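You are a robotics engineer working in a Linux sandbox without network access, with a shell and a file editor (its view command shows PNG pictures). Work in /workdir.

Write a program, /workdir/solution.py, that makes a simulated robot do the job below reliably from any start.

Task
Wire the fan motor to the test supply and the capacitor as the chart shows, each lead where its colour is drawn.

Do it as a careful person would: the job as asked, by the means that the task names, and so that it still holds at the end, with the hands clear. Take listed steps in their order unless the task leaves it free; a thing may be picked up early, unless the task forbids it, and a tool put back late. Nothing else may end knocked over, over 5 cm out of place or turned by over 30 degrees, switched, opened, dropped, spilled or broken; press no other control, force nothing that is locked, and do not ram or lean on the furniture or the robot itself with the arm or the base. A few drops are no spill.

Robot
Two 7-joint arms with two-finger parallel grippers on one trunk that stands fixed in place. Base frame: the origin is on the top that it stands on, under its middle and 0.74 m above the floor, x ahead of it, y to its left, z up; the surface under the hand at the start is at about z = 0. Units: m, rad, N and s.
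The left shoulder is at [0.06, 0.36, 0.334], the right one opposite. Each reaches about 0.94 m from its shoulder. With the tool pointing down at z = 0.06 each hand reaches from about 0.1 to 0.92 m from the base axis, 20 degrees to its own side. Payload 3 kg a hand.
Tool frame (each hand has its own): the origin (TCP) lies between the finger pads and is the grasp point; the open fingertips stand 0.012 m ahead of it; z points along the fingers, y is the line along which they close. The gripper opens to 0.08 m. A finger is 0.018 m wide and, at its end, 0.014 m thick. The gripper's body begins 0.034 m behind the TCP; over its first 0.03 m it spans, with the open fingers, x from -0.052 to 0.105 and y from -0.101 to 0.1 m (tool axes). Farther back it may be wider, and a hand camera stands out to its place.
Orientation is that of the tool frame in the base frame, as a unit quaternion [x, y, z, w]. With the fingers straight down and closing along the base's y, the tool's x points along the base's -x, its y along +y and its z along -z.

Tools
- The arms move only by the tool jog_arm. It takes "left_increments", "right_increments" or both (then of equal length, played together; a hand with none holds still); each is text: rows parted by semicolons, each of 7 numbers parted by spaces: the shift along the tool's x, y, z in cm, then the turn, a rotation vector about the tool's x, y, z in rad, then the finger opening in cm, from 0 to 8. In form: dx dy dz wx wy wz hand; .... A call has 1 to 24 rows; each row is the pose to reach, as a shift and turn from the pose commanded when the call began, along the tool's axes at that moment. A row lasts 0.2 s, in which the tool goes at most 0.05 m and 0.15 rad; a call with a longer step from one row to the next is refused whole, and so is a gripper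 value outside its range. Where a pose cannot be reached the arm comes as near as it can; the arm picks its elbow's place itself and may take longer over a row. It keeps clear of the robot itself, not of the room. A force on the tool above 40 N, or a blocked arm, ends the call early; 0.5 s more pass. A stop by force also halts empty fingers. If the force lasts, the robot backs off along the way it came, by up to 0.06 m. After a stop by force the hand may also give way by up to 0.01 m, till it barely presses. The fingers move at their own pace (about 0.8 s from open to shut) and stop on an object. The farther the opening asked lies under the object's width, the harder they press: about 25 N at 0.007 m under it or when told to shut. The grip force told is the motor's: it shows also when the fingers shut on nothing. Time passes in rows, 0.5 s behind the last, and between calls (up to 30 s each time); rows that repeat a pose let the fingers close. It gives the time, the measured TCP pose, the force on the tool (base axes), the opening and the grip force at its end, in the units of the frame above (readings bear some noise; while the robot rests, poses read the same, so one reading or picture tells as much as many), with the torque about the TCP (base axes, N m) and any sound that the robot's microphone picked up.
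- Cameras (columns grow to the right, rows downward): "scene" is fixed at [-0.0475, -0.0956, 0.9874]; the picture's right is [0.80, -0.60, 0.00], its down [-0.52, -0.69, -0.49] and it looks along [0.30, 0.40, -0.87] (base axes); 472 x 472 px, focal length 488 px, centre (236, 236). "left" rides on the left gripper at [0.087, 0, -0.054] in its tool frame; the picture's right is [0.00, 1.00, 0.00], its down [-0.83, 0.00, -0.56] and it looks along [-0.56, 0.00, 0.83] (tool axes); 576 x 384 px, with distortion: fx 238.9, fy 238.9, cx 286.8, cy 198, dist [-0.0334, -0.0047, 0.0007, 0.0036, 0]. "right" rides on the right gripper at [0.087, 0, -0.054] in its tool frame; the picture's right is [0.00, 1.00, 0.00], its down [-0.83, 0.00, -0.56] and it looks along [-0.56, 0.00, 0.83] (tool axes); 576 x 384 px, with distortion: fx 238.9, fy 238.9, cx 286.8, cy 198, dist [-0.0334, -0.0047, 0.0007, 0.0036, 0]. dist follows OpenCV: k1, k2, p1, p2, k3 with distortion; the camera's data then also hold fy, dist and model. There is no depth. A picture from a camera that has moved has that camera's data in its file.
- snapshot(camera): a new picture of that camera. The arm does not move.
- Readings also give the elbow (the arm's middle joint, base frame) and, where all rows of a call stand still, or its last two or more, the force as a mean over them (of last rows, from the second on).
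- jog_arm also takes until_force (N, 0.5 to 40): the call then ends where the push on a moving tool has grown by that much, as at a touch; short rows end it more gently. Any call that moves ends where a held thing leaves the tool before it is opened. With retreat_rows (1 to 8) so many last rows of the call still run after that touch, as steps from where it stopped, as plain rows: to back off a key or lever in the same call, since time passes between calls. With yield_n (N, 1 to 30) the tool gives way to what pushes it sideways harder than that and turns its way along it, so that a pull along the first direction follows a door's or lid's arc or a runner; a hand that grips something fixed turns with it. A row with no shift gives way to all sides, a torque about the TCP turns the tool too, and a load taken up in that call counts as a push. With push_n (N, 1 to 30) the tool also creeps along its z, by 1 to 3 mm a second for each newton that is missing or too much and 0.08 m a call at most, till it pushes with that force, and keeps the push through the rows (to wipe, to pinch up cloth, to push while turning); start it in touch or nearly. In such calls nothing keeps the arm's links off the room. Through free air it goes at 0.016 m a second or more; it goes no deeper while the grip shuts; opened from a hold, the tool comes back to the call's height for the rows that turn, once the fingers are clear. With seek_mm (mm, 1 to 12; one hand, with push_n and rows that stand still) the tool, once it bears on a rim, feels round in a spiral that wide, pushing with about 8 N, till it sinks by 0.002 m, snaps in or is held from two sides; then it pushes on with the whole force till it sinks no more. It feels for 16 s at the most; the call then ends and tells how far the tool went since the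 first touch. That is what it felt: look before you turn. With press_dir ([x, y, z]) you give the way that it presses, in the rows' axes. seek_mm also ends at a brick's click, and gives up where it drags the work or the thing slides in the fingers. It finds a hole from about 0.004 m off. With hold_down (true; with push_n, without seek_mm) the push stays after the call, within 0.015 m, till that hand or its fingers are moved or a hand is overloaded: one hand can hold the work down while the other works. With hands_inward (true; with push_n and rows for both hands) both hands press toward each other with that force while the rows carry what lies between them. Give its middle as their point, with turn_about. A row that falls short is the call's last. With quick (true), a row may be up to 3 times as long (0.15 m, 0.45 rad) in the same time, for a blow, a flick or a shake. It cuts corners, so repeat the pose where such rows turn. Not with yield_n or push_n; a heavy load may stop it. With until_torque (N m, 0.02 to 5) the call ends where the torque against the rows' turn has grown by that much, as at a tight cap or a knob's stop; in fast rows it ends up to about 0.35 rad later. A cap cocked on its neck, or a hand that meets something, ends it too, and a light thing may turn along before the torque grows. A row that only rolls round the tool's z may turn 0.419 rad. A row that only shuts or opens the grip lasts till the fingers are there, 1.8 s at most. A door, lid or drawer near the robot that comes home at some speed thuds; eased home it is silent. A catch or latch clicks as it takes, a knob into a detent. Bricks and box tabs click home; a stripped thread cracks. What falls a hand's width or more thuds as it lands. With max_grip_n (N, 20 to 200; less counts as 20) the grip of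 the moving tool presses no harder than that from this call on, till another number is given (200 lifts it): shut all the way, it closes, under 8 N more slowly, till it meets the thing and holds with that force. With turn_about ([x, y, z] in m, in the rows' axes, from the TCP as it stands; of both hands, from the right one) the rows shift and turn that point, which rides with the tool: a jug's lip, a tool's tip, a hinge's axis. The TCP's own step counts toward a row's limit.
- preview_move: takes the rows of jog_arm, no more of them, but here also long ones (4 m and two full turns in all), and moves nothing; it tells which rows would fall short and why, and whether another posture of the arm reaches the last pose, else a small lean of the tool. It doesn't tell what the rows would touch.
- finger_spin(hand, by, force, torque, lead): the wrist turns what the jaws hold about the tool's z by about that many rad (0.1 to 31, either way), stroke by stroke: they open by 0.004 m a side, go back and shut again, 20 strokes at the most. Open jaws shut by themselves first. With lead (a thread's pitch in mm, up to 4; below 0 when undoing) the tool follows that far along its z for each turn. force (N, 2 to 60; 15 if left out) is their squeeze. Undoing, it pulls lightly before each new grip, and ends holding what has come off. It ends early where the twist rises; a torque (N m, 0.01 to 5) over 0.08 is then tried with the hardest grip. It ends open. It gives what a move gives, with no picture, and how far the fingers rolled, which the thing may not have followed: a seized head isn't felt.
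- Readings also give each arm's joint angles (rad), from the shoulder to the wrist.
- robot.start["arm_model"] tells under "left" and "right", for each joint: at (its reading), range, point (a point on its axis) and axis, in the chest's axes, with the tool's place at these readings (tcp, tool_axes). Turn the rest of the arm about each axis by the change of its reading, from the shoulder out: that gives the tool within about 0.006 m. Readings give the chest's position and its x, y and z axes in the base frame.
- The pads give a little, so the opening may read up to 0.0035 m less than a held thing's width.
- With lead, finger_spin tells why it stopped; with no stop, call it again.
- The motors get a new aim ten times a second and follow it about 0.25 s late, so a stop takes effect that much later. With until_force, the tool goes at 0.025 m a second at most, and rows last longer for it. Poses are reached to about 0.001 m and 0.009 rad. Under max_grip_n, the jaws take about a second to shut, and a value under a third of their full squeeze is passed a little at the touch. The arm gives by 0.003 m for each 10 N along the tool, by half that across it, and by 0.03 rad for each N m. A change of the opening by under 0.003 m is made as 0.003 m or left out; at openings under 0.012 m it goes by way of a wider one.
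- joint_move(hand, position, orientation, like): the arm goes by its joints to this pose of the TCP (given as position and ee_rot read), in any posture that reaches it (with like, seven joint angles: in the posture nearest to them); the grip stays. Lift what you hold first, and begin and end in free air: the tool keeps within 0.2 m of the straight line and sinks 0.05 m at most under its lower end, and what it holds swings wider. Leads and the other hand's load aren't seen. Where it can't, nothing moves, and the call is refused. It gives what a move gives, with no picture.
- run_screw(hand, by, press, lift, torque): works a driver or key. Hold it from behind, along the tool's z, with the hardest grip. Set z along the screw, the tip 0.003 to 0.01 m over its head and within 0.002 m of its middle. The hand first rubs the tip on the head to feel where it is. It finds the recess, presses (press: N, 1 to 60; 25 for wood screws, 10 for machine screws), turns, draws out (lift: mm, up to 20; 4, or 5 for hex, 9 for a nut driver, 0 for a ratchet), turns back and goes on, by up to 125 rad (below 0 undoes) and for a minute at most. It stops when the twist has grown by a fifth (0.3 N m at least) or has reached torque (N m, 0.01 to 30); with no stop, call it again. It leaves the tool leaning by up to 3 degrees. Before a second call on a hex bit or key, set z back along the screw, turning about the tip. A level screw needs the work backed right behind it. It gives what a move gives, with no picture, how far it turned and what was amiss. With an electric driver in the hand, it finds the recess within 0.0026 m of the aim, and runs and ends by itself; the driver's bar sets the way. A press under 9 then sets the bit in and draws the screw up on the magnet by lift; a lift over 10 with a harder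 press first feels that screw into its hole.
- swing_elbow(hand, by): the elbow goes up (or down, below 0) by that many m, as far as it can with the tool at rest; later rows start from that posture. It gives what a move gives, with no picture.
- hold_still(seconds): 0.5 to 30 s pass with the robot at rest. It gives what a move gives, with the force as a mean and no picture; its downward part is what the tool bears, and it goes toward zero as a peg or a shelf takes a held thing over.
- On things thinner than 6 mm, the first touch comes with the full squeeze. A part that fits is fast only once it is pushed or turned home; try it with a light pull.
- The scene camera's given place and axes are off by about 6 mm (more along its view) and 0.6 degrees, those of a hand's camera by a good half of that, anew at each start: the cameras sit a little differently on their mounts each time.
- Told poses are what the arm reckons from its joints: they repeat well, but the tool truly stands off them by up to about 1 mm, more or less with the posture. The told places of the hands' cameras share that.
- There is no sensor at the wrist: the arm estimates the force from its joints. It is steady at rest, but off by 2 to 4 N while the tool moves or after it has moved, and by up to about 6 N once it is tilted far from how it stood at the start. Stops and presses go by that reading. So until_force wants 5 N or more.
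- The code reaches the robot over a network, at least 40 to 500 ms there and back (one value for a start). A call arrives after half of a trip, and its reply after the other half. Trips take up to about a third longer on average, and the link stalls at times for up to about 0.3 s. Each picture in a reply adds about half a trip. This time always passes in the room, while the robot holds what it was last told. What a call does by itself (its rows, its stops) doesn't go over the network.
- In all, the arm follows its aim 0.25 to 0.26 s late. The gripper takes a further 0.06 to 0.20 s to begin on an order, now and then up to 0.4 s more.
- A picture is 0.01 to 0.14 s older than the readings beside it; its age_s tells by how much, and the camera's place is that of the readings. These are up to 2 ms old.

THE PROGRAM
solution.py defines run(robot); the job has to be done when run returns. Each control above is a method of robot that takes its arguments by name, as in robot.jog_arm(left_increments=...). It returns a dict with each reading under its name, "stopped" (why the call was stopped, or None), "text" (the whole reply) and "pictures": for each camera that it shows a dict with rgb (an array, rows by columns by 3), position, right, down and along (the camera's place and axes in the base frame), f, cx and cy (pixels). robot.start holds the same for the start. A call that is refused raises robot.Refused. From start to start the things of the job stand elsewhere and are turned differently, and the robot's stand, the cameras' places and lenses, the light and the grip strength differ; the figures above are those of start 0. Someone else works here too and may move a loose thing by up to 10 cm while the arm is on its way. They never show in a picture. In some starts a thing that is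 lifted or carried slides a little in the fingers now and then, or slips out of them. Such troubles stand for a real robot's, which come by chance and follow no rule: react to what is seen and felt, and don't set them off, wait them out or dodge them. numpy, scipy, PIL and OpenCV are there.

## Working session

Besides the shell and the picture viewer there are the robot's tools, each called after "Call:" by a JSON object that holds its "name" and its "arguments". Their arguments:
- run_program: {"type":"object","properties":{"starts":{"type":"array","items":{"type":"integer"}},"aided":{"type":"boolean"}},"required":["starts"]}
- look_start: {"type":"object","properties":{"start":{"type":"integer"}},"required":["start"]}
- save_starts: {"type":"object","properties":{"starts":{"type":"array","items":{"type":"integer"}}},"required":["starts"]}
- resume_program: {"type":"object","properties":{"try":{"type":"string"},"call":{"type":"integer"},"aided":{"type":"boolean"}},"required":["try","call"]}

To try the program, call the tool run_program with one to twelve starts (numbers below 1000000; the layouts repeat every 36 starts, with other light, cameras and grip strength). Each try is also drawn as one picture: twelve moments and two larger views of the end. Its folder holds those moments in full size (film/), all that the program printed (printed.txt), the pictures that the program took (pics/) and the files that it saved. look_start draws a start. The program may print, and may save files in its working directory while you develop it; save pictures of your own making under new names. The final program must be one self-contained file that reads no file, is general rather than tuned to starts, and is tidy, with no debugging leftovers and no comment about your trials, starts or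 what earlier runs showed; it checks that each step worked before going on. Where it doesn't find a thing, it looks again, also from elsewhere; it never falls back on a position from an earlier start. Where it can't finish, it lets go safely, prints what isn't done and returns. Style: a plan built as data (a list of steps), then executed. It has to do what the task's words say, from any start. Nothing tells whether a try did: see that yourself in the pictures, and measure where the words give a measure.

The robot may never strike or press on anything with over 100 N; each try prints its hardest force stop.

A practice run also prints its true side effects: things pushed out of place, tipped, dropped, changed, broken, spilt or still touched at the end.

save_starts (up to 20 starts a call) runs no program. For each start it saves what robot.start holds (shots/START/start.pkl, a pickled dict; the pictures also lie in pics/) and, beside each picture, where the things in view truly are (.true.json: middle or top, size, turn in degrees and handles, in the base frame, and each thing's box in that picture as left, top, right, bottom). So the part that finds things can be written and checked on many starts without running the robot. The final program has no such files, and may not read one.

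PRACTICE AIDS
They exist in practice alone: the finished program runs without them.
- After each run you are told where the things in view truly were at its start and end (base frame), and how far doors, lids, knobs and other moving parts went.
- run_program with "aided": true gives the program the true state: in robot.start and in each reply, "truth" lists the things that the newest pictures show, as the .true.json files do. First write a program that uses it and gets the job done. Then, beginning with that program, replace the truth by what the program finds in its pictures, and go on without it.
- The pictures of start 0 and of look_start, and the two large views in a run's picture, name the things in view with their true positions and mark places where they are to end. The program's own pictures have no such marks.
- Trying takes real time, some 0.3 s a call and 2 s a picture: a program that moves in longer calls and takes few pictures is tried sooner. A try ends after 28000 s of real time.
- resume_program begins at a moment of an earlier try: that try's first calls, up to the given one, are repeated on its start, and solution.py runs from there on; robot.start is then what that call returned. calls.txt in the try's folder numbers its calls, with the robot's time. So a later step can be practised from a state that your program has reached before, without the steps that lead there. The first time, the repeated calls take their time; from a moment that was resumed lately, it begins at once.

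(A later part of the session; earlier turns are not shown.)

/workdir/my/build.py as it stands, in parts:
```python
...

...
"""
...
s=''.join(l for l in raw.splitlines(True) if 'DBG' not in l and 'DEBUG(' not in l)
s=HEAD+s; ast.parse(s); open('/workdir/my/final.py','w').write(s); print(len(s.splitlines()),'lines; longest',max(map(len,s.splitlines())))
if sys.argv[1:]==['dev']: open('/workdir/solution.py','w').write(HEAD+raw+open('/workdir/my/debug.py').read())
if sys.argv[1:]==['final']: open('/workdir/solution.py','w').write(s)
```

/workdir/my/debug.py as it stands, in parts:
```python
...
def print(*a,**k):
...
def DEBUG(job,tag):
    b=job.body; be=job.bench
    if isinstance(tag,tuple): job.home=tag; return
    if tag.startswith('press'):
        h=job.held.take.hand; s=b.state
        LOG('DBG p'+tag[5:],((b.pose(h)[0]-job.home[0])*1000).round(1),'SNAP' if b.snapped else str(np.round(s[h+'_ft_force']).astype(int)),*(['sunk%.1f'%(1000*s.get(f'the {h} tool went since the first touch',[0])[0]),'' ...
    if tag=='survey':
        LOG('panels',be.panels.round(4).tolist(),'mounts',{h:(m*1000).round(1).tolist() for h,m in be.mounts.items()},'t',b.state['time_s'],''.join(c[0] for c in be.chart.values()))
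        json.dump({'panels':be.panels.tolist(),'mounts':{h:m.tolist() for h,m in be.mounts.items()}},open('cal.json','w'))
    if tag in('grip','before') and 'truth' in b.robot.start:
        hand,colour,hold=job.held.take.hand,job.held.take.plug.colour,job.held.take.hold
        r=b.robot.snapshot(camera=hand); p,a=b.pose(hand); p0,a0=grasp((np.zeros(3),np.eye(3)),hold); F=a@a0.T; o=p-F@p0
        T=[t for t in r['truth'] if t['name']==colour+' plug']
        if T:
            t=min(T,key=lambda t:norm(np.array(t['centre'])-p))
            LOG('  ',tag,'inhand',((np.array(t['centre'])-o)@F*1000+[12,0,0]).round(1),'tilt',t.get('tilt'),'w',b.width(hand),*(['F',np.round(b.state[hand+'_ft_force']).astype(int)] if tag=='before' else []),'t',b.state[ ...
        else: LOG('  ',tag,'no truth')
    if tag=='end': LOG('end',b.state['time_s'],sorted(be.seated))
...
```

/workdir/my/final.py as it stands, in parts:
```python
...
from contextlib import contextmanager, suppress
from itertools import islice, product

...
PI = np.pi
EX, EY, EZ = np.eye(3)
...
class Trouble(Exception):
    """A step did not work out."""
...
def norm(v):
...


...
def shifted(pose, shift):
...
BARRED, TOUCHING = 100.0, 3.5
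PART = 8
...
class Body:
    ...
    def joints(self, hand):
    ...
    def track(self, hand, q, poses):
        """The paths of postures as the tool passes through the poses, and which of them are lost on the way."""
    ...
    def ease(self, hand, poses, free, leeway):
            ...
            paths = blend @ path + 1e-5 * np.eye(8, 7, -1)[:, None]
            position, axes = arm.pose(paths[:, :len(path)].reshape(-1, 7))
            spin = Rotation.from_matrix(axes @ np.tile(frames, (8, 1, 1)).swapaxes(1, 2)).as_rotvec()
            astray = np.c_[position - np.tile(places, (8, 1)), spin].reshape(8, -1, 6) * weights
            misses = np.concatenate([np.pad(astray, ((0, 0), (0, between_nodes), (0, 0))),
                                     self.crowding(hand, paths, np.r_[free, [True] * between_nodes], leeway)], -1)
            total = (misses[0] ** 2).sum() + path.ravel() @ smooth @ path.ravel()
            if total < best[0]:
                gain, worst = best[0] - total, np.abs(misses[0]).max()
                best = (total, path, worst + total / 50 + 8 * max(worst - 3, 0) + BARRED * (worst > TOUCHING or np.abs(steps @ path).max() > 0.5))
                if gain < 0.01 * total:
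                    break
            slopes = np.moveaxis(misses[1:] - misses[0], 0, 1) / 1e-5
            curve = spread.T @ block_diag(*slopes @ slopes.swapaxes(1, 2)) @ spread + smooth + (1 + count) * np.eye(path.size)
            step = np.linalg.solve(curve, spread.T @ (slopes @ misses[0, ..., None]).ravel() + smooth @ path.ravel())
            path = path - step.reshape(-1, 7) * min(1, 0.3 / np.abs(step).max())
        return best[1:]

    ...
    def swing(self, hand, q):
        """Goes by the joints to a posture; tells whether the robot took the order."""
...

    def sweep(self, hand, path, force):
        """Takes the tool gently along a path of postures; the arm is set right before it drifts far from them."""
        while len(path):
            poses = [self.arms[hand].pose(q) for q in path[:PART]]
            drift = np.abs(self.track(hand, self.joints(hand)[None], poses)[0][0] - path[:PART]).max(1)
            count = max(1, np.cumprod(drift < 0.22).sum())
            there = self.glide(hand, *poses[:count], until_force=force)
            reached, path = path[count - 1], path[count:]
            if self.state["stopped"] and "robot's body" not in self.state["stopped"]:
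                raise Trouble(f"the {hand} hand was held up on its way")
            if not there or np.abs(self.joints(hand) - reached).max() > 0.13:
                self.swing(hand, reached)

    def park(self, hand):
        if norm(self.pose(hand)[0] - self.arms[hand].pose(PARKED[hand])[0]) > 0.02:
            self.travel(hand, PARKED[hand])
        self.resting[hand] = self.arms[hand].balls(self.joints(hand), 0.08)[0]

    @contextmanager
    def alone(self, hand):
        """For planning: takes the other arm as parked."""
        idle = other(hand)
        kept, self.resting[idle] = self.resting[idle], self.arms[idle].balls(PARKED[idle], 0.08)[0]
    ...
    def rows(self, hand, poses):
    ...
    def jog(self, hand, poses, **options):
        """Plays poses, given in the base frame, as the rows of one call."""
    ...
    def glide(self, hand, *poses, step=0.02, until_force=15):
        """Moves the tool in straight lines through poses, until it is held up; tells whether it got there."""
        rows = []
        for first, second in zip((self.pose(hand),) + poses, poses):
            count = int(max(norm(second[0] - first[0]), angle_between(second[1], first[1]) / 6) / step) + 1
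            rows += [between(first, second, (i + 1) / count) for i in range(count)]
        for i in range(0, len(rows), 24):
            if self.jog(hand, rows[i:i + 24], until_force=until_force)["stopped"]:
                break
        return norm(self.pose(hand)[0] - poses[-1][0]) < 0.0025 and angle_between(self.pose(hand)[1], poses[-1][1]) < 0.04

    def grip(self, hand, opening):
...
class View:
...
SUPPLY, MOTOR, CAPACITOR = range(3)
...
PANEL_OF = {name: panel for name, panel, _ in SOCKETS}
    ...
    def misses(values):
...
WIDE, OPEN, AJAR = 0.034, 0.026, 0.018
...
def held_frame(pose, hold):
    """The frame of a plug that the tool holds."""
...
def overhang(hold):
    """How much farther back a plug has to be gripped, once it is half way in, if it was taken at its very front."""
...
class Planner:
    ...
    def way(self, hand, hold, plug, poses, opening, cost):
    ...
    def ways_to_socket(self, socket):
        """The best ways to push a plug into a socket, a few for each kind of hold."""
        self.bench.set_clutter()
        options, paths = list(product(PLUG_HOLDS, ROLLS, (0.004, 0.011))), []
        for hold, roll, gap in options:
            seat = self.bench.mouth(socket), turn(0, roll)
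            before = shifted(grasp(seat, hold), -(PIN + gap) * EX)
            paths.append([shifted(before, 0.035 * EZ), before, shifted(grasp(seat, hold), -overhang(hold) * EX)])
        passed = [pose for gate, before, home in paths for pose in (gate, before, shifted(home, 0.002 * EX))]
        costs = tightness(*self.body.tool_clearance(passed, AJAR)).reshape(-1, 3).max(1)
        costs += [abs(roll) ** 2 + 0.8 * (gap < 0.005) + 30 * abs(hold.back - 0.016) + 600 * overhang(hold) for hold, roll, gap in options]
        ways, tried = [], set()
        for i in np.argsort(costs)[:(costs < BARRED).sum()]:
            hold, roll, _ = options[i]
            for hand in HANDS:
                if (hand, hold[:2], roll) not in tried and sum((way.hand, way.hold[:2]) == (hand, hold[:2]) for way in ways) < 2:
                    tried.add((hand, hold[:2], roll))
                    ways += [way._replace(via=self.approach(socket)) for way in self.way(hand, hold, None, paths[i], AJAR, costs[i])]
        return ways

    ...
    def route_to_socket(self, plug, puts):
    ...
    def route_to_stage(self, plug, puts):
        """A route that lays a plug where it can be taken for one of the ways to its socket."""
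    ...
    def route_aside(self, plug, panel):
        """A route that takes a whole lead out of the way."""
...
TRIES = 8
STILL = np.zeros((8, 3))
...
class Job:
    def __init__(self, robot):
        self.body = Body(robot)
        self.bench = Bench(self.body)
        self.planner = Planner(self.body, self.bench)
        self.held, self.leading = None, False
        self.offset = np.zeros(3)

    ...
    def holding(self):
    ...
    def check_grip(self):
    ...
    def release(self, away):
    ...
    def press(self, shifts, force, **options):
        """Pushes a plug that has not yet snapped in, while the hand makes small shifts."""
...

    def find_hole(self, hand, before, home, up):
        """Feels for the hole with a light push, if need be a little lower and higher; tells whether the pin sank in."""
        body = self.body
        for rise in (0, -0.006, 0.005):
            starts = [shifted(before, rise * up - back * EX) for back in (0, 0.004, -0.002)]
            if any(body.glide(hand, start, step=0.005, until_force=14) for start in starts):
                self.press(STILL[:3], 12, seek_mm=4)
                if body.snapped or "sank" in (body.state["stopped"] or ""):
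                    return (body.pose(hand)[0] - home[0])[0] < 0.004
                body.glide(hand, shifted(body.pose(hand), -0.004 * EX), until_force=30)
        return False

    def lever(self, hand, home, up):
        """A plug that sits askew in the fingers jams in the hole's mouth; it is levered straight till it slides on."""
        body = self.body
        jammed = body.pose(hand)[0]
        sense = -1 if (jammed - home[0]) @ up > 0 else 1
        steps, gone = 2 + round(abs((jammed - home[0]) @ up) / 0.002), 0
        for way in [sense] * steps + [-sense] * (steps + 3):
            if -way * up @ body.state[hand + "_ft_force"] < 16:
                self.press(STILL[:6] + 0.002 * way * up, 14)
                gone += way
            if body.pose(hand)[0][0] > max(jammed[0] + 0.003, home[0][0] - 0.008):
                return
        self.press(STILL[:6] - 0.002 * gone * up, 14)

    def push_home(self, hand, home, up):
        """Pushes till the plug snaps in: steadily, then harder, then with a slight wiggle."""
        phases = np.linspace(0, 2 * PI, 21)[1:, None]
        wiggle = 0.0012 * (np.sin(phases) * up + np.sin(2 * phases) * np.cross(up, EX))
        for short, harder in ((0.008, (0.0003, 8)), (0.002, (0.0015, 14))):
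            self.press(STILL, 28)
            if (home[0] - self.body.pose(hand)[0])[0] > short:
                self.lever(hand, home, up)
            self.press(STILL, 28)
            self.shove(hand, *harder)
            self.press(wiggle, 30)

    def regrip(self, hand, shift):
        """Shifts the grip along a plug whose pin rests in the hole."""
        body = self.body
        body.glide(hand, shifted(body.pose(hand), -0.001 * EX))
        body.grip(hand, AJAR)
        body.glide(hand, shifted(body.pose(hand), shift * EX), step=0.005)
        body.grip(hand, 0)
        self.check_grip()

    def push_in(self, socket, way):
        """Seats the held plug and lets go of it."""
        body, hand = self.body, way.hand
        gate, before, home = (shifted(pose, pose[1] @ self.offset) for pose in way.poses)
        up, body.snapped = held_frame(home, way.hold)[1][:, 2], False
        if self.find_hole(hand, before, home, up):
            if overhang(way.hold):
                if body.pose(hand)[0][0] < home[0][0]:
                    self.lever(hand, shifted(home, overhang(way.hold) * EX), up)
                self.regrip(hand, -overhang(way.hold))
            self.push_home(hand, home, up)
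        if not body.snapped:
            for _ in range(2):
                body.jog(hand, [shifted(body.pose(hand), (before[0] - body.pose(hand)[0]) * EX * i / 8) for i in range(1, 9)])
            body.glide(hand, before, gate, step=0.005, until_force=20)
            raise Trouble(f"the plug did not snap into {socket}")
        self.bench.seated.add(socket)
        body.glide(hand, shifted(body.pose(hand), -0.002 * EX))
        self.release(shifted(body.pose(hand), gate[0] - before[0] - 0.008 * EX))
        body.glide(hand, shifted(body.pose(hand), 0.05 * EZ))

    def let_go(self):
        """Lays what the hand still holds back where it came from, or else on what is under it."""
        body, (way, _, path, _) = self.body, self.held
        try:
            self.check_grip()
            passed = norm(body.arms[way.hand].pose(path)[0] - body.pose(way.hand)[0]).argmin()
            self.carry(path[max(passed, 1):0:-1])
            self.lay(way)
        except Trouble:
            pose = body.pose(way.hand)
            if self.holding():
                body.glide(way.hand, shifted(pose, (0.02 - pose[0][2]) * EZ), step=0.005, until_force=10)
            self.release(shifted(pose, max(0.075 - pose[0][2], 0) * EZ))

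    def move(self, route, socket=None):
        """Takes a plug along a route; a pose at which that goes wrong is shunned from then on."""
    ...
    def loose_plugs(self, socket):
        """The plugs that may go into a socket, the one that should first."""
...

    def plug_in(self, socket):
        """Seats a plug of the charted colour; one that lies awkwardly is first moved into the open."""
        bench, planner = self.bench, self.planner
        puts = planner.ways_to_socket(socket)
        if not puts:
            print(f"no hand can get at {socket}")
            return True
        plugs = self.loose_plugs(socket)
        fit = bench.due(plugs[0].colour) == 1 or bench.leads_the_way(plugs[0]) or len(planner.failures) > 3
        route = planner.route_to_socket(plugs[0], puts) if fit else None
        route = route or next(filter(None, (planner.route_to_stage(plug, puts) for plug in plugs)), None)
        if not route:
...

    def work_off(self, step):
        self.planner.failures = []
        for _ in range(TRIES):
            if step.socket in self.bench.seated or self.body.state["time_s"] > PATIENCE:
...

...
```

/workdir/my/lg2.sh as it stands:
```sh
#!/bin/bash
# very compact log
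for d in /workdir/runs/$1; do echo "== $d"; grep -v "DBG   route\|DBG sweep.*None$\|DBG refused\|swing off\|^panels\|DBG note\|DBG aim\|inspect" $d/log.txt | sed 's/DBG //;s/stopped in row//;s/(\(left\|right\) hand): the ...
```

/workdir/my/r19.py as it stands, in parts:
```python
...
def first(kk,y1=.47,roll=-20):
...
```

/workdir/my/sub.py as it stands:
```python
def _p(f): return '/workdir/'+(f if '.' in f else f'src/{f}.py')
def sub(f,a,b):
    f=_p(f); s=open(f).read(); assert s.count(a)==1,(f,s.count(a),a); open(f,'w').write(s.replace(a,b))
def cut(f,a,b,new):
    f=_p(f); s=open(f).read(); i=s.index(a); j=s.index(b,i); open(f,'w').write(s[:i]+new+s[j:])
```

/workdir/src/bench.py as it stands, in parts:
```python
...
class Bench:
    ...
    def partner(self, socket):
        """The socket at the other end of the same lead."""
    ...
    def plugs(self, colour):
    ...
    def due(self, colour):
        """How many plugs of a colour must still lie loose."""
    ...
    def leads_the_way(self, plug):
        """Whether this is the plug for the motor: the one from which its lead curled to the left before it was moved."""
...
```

```bash
cd /workdir && cat my/pushes.py; python my/pushes.py "04[349]_*" | cut -c1-250 | tail -70
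```

```text
import re,glob,sys
for d in sorted(sum([glob.glob('/workdir/runs/'+g) for g in sys.argv[1:]],[])):
    out=[]
    for seg in open(d+'/log.txt').read().split('\nGO ')[1:]:
        if '-> socket' not in seg.split('\n')[0]: continue
        h=seg.split('\n')[0].split(); ps=re.findall(r'DBG p(S?\d+) \[(.*?)\] (SNAP)?',seg); ih=re.findall(r'before inhand \[(.*?)\] tilt (\d+)',seg)
        if not ps: continue
        x0=float(ih[0][0].split()[0]) if ih else 0
        out.append(f"{h[0][:3]} {h[1]}:"+('%.0f'%(float(ps[0][1].split()[0])+x0))+'/'+(ps[-1][0] if ps[-1][2] else 'X')+('' if len(ps)<3 else f'#{len(ps)}')+(f't{ih[0][1]}' if ih and abs(int(ih[0][1])-90)>2 else ''))
    print(d.split('start')[1].rjust(2),' | '.join(out))
 1 yel l1/35:-4/28 | yel r1/20:1/12 | blu r1/0:-8/28#4t87 | blu r1/6:2/12 | bla l1/20:-4/28t94 | bla l1/35:-3/28 | red l0/18:-17/28#8t104 | red l1/35:-3/28
11 yel r1/0:-17/Xt99 | yel r1/0:-18/Xt99 | yel l1/20:-3/28 | yel r1/20:-2/28#3 | blu r1/0:-5/X#5 | blu r1/12:-5/28 | bla l0/5:-4/28 | bla l1/20:1/12
12 yel l1/35:-1/28 | yel r1/20:-5/28 | blu r1/0:-5/28 | blu r1/6:-4/28 | bla l1/20:-2/28 | bla l1/35:1/12 | red l0/10:-4/28 | red l1/35:-5/X#12 | red l0/31:-5/X#14 | red l1/20:-3/28
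14 yel l1/20:-5/28 | yel r1/20:-5/14#3 | blu r1/0:-3/28 | blu r1/6:-2/28t93 | bla l1/20:-3/28t94 | bla l1/35:-4/28 | red l0/10:-4/28t94 | red l1/35:-5/28
15 yel l1/20:-5/28 | yel r1/20:-0/12 | blu r1/6:-16/28#10t106 | blu r1/6:-5/28 | bla l1/20:-5/28 | bla l1/35:-2/28 | red l0/25:-4/28t94 | red l1/35:-6/28
17 yel l1/20:-3/28 | yel r1/20:-4/28 | blu r1/0:-2/28 | blu r1/6:-5/28 | bla l1/20:-5/28 | bla l1/35:-5/28t93 | red l0/10:-4/28 | red l1/35:-5/28
21 yel l1/35:-4/28 | yel r0/18:-17/28#7t102 | blu r1/0:-7/28#3t95 | blu r1/6:-5/28 | bla l1/20:-0/12 | bla l1/35:-4/28 | red l0/18:-12/28#6t82 | red l1/35:-4/28
25 yel r1/0:-6/28 | yel r1/0:-4/28 | blu r1/0:-6/28 | blu r1/12:-1/12 | bla l1/35:-5/X#12 | bla l0/31:-12/28#6t83 | bla l1/20:0/12 | red l0/5:-1/12 | red l1/20:0/12
 5 yel l1/35:-5/28 | yel r1/20:-4/28 | blu r1/0:-6/28 | blu r1/6:-5/28 | bla l1/20:-4/28 | bla l1/35:-0/12 | red l0/10:-4/28 | red l1/35:-5/X#14 | red l0/31:-6/28
 7 yel l1/20:-2/28 | yel r1/20:-3/14#3 | blu r1/0:-6/28 | blu r1/6:-4/28#4 | bla l1/20:-4/28 | bla l1/35:-4/28 | red l0/10:-5/28 | red l1/35:-1/28
 8 yel l1/20:-5/30#12 | yel r1/20:-3/28 | blu r1/0:-5/28 | blu r1/6:-4/28 | bla l1/20:-4/28 | bla l1/35:-4/28 | red l0/10:-6/28 | red l1/35:-1/28
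 9 yel l1/20:-2/28 | yel r1/20:-4/28 | blu r1/0:-12/28#6t81 | blu r1/6:-4/28 | bla l1/20:-1/28 | bla l1/35:-1/12 | red l0/10:-4/28#5 | red l1/35:-4/28
11 yel r1/0:-6/28 | yel r1/0:-2/28 | blu r1/0:-5/X#9 | blu r1/0:-5/30#9 | blu l0/10:-3/28 | bla l0/10:-5/28 | bla l1/20:-4/28 | red l0/5:-4/28 | red l1/20:-1/12
18 yel l1/20:-5/28 | yel r1/20:-4/S8#4 | blu r1/0:-6/28 | blu r1/6:-5/28 | bla l1/20:-3/28 | bla l1/35:-5/S8#4 | red l0/10:-6/28 | red l1/35:-5/28
19 yel l1/20:-5/28#3 | yel r1/20:-5/S8#4 | blu r1/0:-5/28 | blu r1/6:-4/28 | bla l1/20:-5/28 | bla l1/35:-5/28 | red l0/10:-2/28 | red l1/35:-2/28
20 yel l1/35:-4/28 | yel r1/20:-2/14#4 | blu r1/0:-3/28t94 | blu r1/6:-4/28 | bla l1/20:-4/28 | bla l1/35:-3/28 | red l0/10:-5/28t93 | red l1/35:-5/28
22 yel l1/35:-5/28 | yel r1/20:-5/30#5 | blu r1/0:0/12 | blu r1/6:-4/28 | bla l1/20:-4/28 | bla l1/35:-5/28 | red l0/18:-12/28#6t82 | red l1/35:-5/S14#15
23 yel l1/20:-2/28t94 | yel r1/20:-4/28 | blu r1/0:-6/28 | blu r1/0:-6/28 | bla l1/20:-5/28 | bla l1/35:-5/28 | red l0/10:-5/28 | red l1/35:-4/28
24 yel l1/20:-4/28 | yel r1/20:-4/28 | blu r1/0:-13/28#6t84 | blu r1/0:-4/28 | bla l1/20:-3/28t93 | bla l1/35:-3/28 | red l0/10:-3/28 | red l0/31:-2/28t93
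26 yel l1/35:-3/28 | blu r1/0:-3/28 | blu r1/6:-4/28 | bla l1/20:-4/28t94 | bla l1/35:-3/28 | red l0/10:-3/28 | red l1/35:-5/28#3 | yel l0/10:-5/28
28 yel l1/35:-6/28 | yel r1/20:-1/28 | blu r1/0:-5/28 | blu r1/0:-5/28 | bla l1/35:-5/28 | bla l1/35:-6/30#5 | red l0/10:-5/28 | red l0/31:-5/X#9 | red l1/35:-6/28
30 yel l1/20:-6/28 | yel l0/5:-1/12 | blu r1/6:-12/28#7t96 | blu r1/6:-1/12 | bla l1/20:-5/28 | bla l1/35:-1/12 | red l0/18:-12/30#6t85 | red l1/35:-5/28t93
31 yel l1/35:-6/28t95 | yel r1/20:-7/28 | blu r1/0:-7/28 | blu r1/6:-5/28 | bla l1/20:-4/28t93 | bla l1/35:-4/28 | red l0/18:-4/28 | red l1/35:-7/30#5
33 yel l1/35:-4/28t97 | yel r1/20:-1/S8#5 | blu r1/0:-9/S8#4t86 | blu r1/0:-6/28 | bla l1/20:-3/28 | bla l1/35:0/12 | red l0/18:-11/28#8t76 | red l0/31:-4/S8#4
36 yel l1/20:1/12 | yel r1/20:-7/28 | blu l1/0:-7/28 | blu r1/0:0/12 | bla l1/20:-3/28 | bla l1/35:-4/28 | red l0/10:0/12 | red l1/35:-2/28
37 yel l1/35:-5/28 | yel r1/20:-8/30#5 | blu r1/0:-11/28 | blu r1/6:-4/28 | bla l1/20:-10/28 | bla l1/35:-4/28 | red l0/18:-13/X#10 | red l1/20:-5/S8#4 | red l1/35:-1/12
38 yel r1/0:-9/28 | yel r1/0:-5/28 | blu r1/0:-12/28#5 | blu r1/11:-4/28#3 | bla l1/35:-6/28 | bla l1/20:-1/28 | red l0/18:-7/28 | red l1/20:-4/28
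39 yel l1/20:-3/28 | yel r1/11:-7/S8#4 | blu l1/0:-4/28 | blu r1/6:-6/28 | bla l1/20:-2/28 | bla l1/35:-6/S8#4 | red l0/10:-5/28 | red l1/35:-5/30#5
46 yel r1/11:5/X | blu r1/0:-5/28 | bla l1/11:-4/28#3 | bla l1/35:-2/28 | red l1/35:-2/28 | red l1/35:-3/28
47 yel r1/0:-0/12 | yel r1/0:-3/28 | blu r1/0:-3/28#3 | blu r1/20:-3/30#5 | bla l1/11:-5/S8#4 | bla l1/20:-1/12 | red l0/10:-7/28 | red l1/20:-6/28
49 yel l1/35:-10/30#5 | yel r1/20:-4/28 | blu l1/0:-16/30#8 | blu r1/11:-3/28 | bla l1/20:-6/S8#4 | bla l1/35:-4/28 | red l0/18:-7/28 | red l1/35:2/12
52 yel l1/20:-4/28 | yel r1/11:-4/28 | bla l1/20:-3/28 | bla l1/35:-4/28 | red l0/18:-11/28#5 | red l1/35:-4/30#5
61 yel l1/20:0/12 | yel r1/0:0/12 | blu r1/0:-19/X#3 | blu r1/0:-8/X#3 | blu r1/6:-6/28 | blu l0/5:-6/28 | bla l1/35:-9/28 | bla l1/20:-5/28 | red l0/10:-1/12 | red l1/20:-1/12
68 yel r1/20:-6/S8#4 | blu r1/0:-14/28#6 | bla l1/20:-5/28 | bla l1/35:-7/28 | red l0/10:-5/28 | red l1/35:-7/28
70 yel l1/20:-4/28 | yel r1/20:-7/28 | blu r1/0:-15/S8#8 | blu r1/6:-4/28 | bla l1/35:-3/28 | bla l1/35:1/12 | red l0/25:3/12 | red l1/35:0/12
71 yel l1/20:-11/28#4 | yel r1/20:-7/28 | blu r1/0:-7/28 | blu r1/6:-4/28 | bla l1/20:-4/28 | bla l1/35:-5/28 | red l0/10:-12/30#5 | red l1/35:-6/28
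```

```bash
cd /workdir && cat > /tmp/e.py <<'E'
exec(open('/workdir/my/sub.py').read())
cut('motion','    def sweep(self','    def park(self','''    def sweep(self, hand, path, force):
        """Takes the tool gently along a path of postures; the arm is set right before it drifts far from them.
        Where that fails, it goes back and takes that part by its joints."""
        while len(path):
            begin, part = self.joints(hand), path[:PART]
            poses = [self.arms[hand].pose(q) for q in (begin, *part)]
            drift = np.abs(self.track(hand, begin[None], poses[1:])[0][0] - part).max(1)
            stride = np.abs(np.diff([begin, *part], axis=0))[:, :6].max(1)
            count = max(1, np.cumprod((drift < 0.22) & (stride < 0.25)).sum())
            there = self.glide(hand, *poses[1:count + 1], until_force=force)
            reached, path = path[count - 1], path[count:]
            print("DBG sweep", there, count, drift[count - 1].round(2), (self.joints(hand) - reached).round(2), self.pose(hand)[0].round(3), self.state["stopped"])
            if self.state["stopped"] and "robot's body" not in self.state["stopped"]:
                raise Trouble(f"the {hand} hand was held up on its way")
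            astray = np.abs(self.joints(hand) - reached).max()
            if (not there or astray > 0.13) and not self.swing(hand, reached) and astray > 0.4:
                passed = np.argmin([norm(position - self.pose(hand)[0]) for position, _ in poses[:count]])
                self.glide(hand, *poses[passed::-1], until_force=force)
                if not all(self.swing(hand, q) for q in (begin, *part[:count])):
                    raise Trouble(f"the {hand} arm did not keep to its way")

''')
sub('motion','''            if self.jog(hand, rows[i:i + 24], until_force=until_force)["stopped"]:
                break''','''            part = rows[i:i + 24]
            if self.jog(hand, part, until_force=until_force)["stopped"] or norm(self.pose(hand)[0] - part[-1][0]) > 0.02:
                break''')
sub('motion','''                gain, worst = best[0] - total, np.abs(misses[0]).max()
                best = (total, path, worst + total / 50 + 8 * max(worst - 3, 0) + BARRED * (worst > TOUCHING or np.abs(steps @ path).max() > 0.5))''',
'''                gain, worst, stride = best[0] - total, np.abs(misses[0]).max(), np.abs(steps @ path).max()
                cost = worst + total / 50 + 8 * max(worst - 3, 0) + 25 * max(stride - 0.27, 0)
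                best = (total, path, cost + BARRED * (worst > TOUCHING or stride > 0.5))''')
sub('plan','''        costs += [abs(roll) ** 2 + 0.8 * (gap < 0.005) + 30 * abs(hold.back - 0.016) + 600 * overhang(hold) for hold, roll, gap in options]''',
'''        costs += [roll ** 2 + 4 * (abs(roll) > 0.75) + 0.8 * (gap < 0.005) + 30 * abs(hold.back - 0.016) + 600 * overhang(hold)
                  for hold, roll, gap in options]''')
cut('task','    def find_hole(self','    def lever(self','''    def find_hole(self, hand, before, home, up):
        """Feels for the hole with a light push, if need be a little lower and higher; tells whether the pin sank in."""
        body = self.body
        for rise in (0, -0.006, 0.005):
            starts = [shifted(before, rise * up - back * EX) for back in (0, 0.004, -0.002)]
            if any(body.glide(hand, start, step=0.005, until_force=14) for start in starts):
                self.check_grip()
                DEBUG(self, "before")
                self.press(STILL[:3], 12, seek_mm=4)
                short = (home[0] - body.pose(hand)[0])[0]
                if body.snapped or "sank" in (body.state["stopped"] or "") or short < 0.009:
                    return short > -0.004
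                self.pull_out(hand, before)
        return False

    def pull_out(self, hand, before):
        body = self.body
        for _ in range(2):
            pose = body.pose(hand)
            body.jog(hand, [shifted(pose, (before[0] - pose[0]) * EX * i / 8) for i in range(1, 9)])

''')
cut('task','    def push_home(self','    def let_go(self','''    def push_home(self, hand, home, up):
        """Pushes till the plug snaps in: steadily, then harder, then with a slight wiggle. A grip that slides is renewed."""
        def jammed(short):
            offset = self.body.pose(hand)[0] - home[0]
            return offset[0] < -short or abs(offset @ up) > 0.0035

        phases = np.linspace(0, 2 * PI, 21)[1:, None]
        wiggle = 0.0012 * (np.sin(phases) * up + np.sin(2 * phases) * np.cross(up, EX))
        for short, harder in ((0.008, (0.0003, 8)), (0.002, (0.0015, 14))):
            self.press(STILL, 28)
            if jammed(short):
                self.lever(hand, home, up)
            self.press(STILL, 28)
            deep = not jammed(0.009)
            for push in (partial(self.shove, hand, *harder), partial(self.press, wiggle, 30)):
                push()
                if not self.body.snapped and self.body.pose(hand)[0][0] > home[0][0] - 0.0015:
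                    if not deep:
                        return
                    self.regrip(hand, home, 0.006)

    def regrip(self, hand, home, short):
        """Takes a new grip on a plug whose pin rests in the hole, so far short of home."""
        body = self.body
        body.glide(hand, shifted(body.pose(hand), -0.001 * EX))
        body.grip(hand, AJAR)
        body.glide(hand, shifted(body.pose(hand), (home[0] - body.pose(hand)[0] - short) * EX), step=0.005)
        body.grip(hand, 0)
        DEBUG(self, "pressR")
        self.check_grip()

    def push_in(self, socket, way):
        """Seats the held plug and lets go of it."""
        body, hand = self.body, way.hand
        gate, before, home = (shifted(pose, pose[1] @ self.offset) for pose in way.poses)
        up, body.snapped = held_frame(home, way.hold)[1][:, 2], False
        first_home = shifted(home, overhang(way.hold) * EX)
        DEBUG(self, home)
        if self.find_hole(hand, before, first_home, up):
            if overhang(way.hold) and not body.snapped:
                if body.pose(hand)[0][0] < home[0][0]:
                    self.lever(hand, first_home, up)
                self.regrip(hand, body.pose(hand), overhang(way.hold))
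            self.push_home(hand, home, up)
            if not body.snapped:
                self.pull_out(hand, before)
            if not self.holding():
                self.regrip(hand, home, 0.006)
                self.push_home(hand, home, up)
        if not body.snapped:
            self.pull_out(hand, before)
            body.glide(hand, before, gate, step=0.005, until_force=20)
            raise Trouble(f"the plug did not snap into {socket}")
        self.bench.seated.add(socket)
        body.glide(hand, shifted(body.pose(hand), -0.002 * EX))
        self.release(shifted(body.pose(hand), gate[0] - before[0] - 0.008 * EX))
        body.glide(hand, shifted(body.pose(hand), 0.05 * EZ))

''')
sub('core','from itertools','from functools import partial\nfrom itertools')
sub('task','''        fit = bench.due(plugs[0].colour) == 1 or bench.leads_the_way(plugs[0]) or len(planner.failures) > 3
        route = planner.route_to_socket(plugs[0], puts) if fit else None
''','''        if bench.due(plugs[0].colour) == 1 or bench.leads_the_way(plugs[0]) or self.tries > 3:
            route = planner.route_to_socket(plugs[0], puts)
        else:
            route = planner.route_aside(plugs[0], PANEL_OF[bench.partner(socket)])
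''')
sub('task','for _ in range(TRIES):','for self.tries in range(TRIES):')
sub('task','self.held, self.leading = None, False','self.held, self.leading, self.tries = None, False, 0')
sub('my/debug.py',"""'' if s['stopped'] else 'MISS']""","""'MISS' if not s['stopped'] else '' if 'sank' in s['stopped'] or b.snapped else s['stopped'][28:110]]""")
E
python /tmp/e.py; grep -n "blocked" runs/049_start36/log.txt | cut -c1-400; my/lg2.sh 049_start46 140 | head -30
```

```text
59:DBG sweep False 2 0.16 [-0.4   0.08  0.43  0.11  0.49  0.15 -0.43] [0.25  0.092 0.118] stopped in row 6 (left hand): the arm was blocked (arm near the robot's body); the commanded pose is now the measured one
== /workdir/runs/049_start46

there is no way to take the yellow lead to LINK
there is no way to take the yellow lead to LINK
there is no way to take the yellow lead to LINK
there is no way to take the yellow lead to LINK
there is no way to take the yellow lead to LINK
there is no way to take the yellow lead to LINK
there is no way to take the yellow lead to LINK
there is no way to take the yellow lead to LINK
GO yellow(0.152,0.225,75) r1/11 S cost 20.2 t 320 snap 15
the plug did not snap into FEED
GO yellow(0.161,0.233,57) r0/20 skew -> (0.120,0.160,45) cost 16.1 t 398 snap 17
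GO yellow(0.133,0.176,50) r1/11 skew S cost 28.8 t 445 snap 20 |p12 [ 5.1 -0.5 0. ] [-2 0 0] sunk11.0 
the plug did not snap into FEED
GO yellow(0.135,0.178,72) r1/11 S cost 36.5 t 523 snap 22
the plug did not snap into FEED
GO yellow(0.150,0.187,47) r1/11 skew S cost 46.7 t 590 snap 24
the plug did not snap into FEED
GO yellow(0.152,0.187,69) r1/11 skew S cost 56.3 t 651 snap 26
the plug did not snap into FEED |no hand can get at FEED
there is no way to take the blue lead to START
there is no way to take the blue lead to START
there is no way to take the blue lead to START
there is no way to take the blue lead to START
there is no way to take the blue lead to START
there is no way to take the blue lead to START
there is no way to take the blue lead to START
there is no way to take the blue lead to START
GO blue(0.250,0.141,93) r1/11 S cost 7.7 t 980 snap 37
```

```bash
cd /workdir && cat > /tmp/e.py <<'E'
exec(open('/workdir/my/sub.py').read())
cut('task','    def plug_in(self','    def work_off(self','''    def routes(self, socket, puts):
        """What can be done toward seating a plug, the most direct first. After some tries either plug of the lead will do."""
        bench, planner, partner = self.bench, self.planner, self.bench.partner(socket)
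        plugs = self.loose_plugs(socket)
        fit = [plug for plug in plugs if partner in bench.seated or bench.leads_the_way(plug) or self.tries > 3]
        yield from (planner.route_to_socket(plug, puts) for plug in fit)
        yield from (planner.route_to_stage(plug, puts) for plug in fit)
        yield from (planner.route_aside(plug, PANEL_OF[partner]) for plug in plugs if partner not in bench.seated)
        yield from (planner.route_to_stage(plug, puts) for plug in plugs[len(fit):])

    def plug_in(self, socket):
        """Seats a plug of the charted colour; one that lies awkwardly is first moved into the open."""
        bench = self.bench
        if PANEL_OF[socket] != MOTOR and bench.partner(socket) not in bench.seated:
            return True
        puts = self.planner.ways_to_socket(socket)
        if not puts:
            print(f"no hand can get at {socket}")
            return True
        route = next(filter(None, self.routes(socket, puts)), None)
        if not route:
            bench.taken += 1
            raise Trouble(f"there is no way to take the {bench.chart[socket]} lead to {socket}")
        self.move(route, socket)
        return socket in bench.seated

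''')
E
python /tmp/e.py; time OMP_NUM_THREADS=1 python my/t30.py 0 1 2 3 5 9 11 13 16 25 34 35
```

```text
0 aside l1/15c:11 | LIN l1/20/-20:13 | STA r1/0/20:10 | MAI l1/35/-15:5 43s
1 LIN STAGE r0/20:7 | STA r1/0/20s:13 | aside l0/20:1 | COM l0/25/-10:4 | MAI l1/20/-15:5 57s
2 aside l1/20:2 | STA r1/0/40:9 | COM l1/35/-25:5 14s
3 STA r1/0/20s:13 | COM l0/25/-10:4 | MAI l1/20/-15:5 22s
5 STA r1/0/20:10 | COM l0/25/-10:4 | MAI l1/20/-15:5 30s
9 MAI l1/35/-15:5 6s
11 LIN r1/0/25:15 | STA r1/0/40:9 | MAI l0/5/-10s:8 20s
13 STA r1/0/20:11 | COM l0/25/-10:4 | MAI STAGE l0/0c:4 33s
16 aside l1/40s:6 | LIN STAGE r1/40:7 | STA r1/0/20:10 | aside l1/20:1 | COM l1/35/-10:3 | MAI l1/20/-15:5 86s
25 COM l1/35/-25s:8 | MAI l0/5/-15:9 20s
34 STA r1/0/20:10 | COM l1/35/-10:4 | MAI l0/25/-15:5 18s
35 LIN l1/35/-30s:20 | STA r1/0/20:10 | COM l0/25/-10:4 | MAI l1/20/-15:5 40s
real	3m19.336s
user	6m5.530s
sys	0m20.987s
```

```bash
cd /workdir && python my/build.py dev && cp -r src bak/src_050
```

```text
1797 lines; longest 155
```

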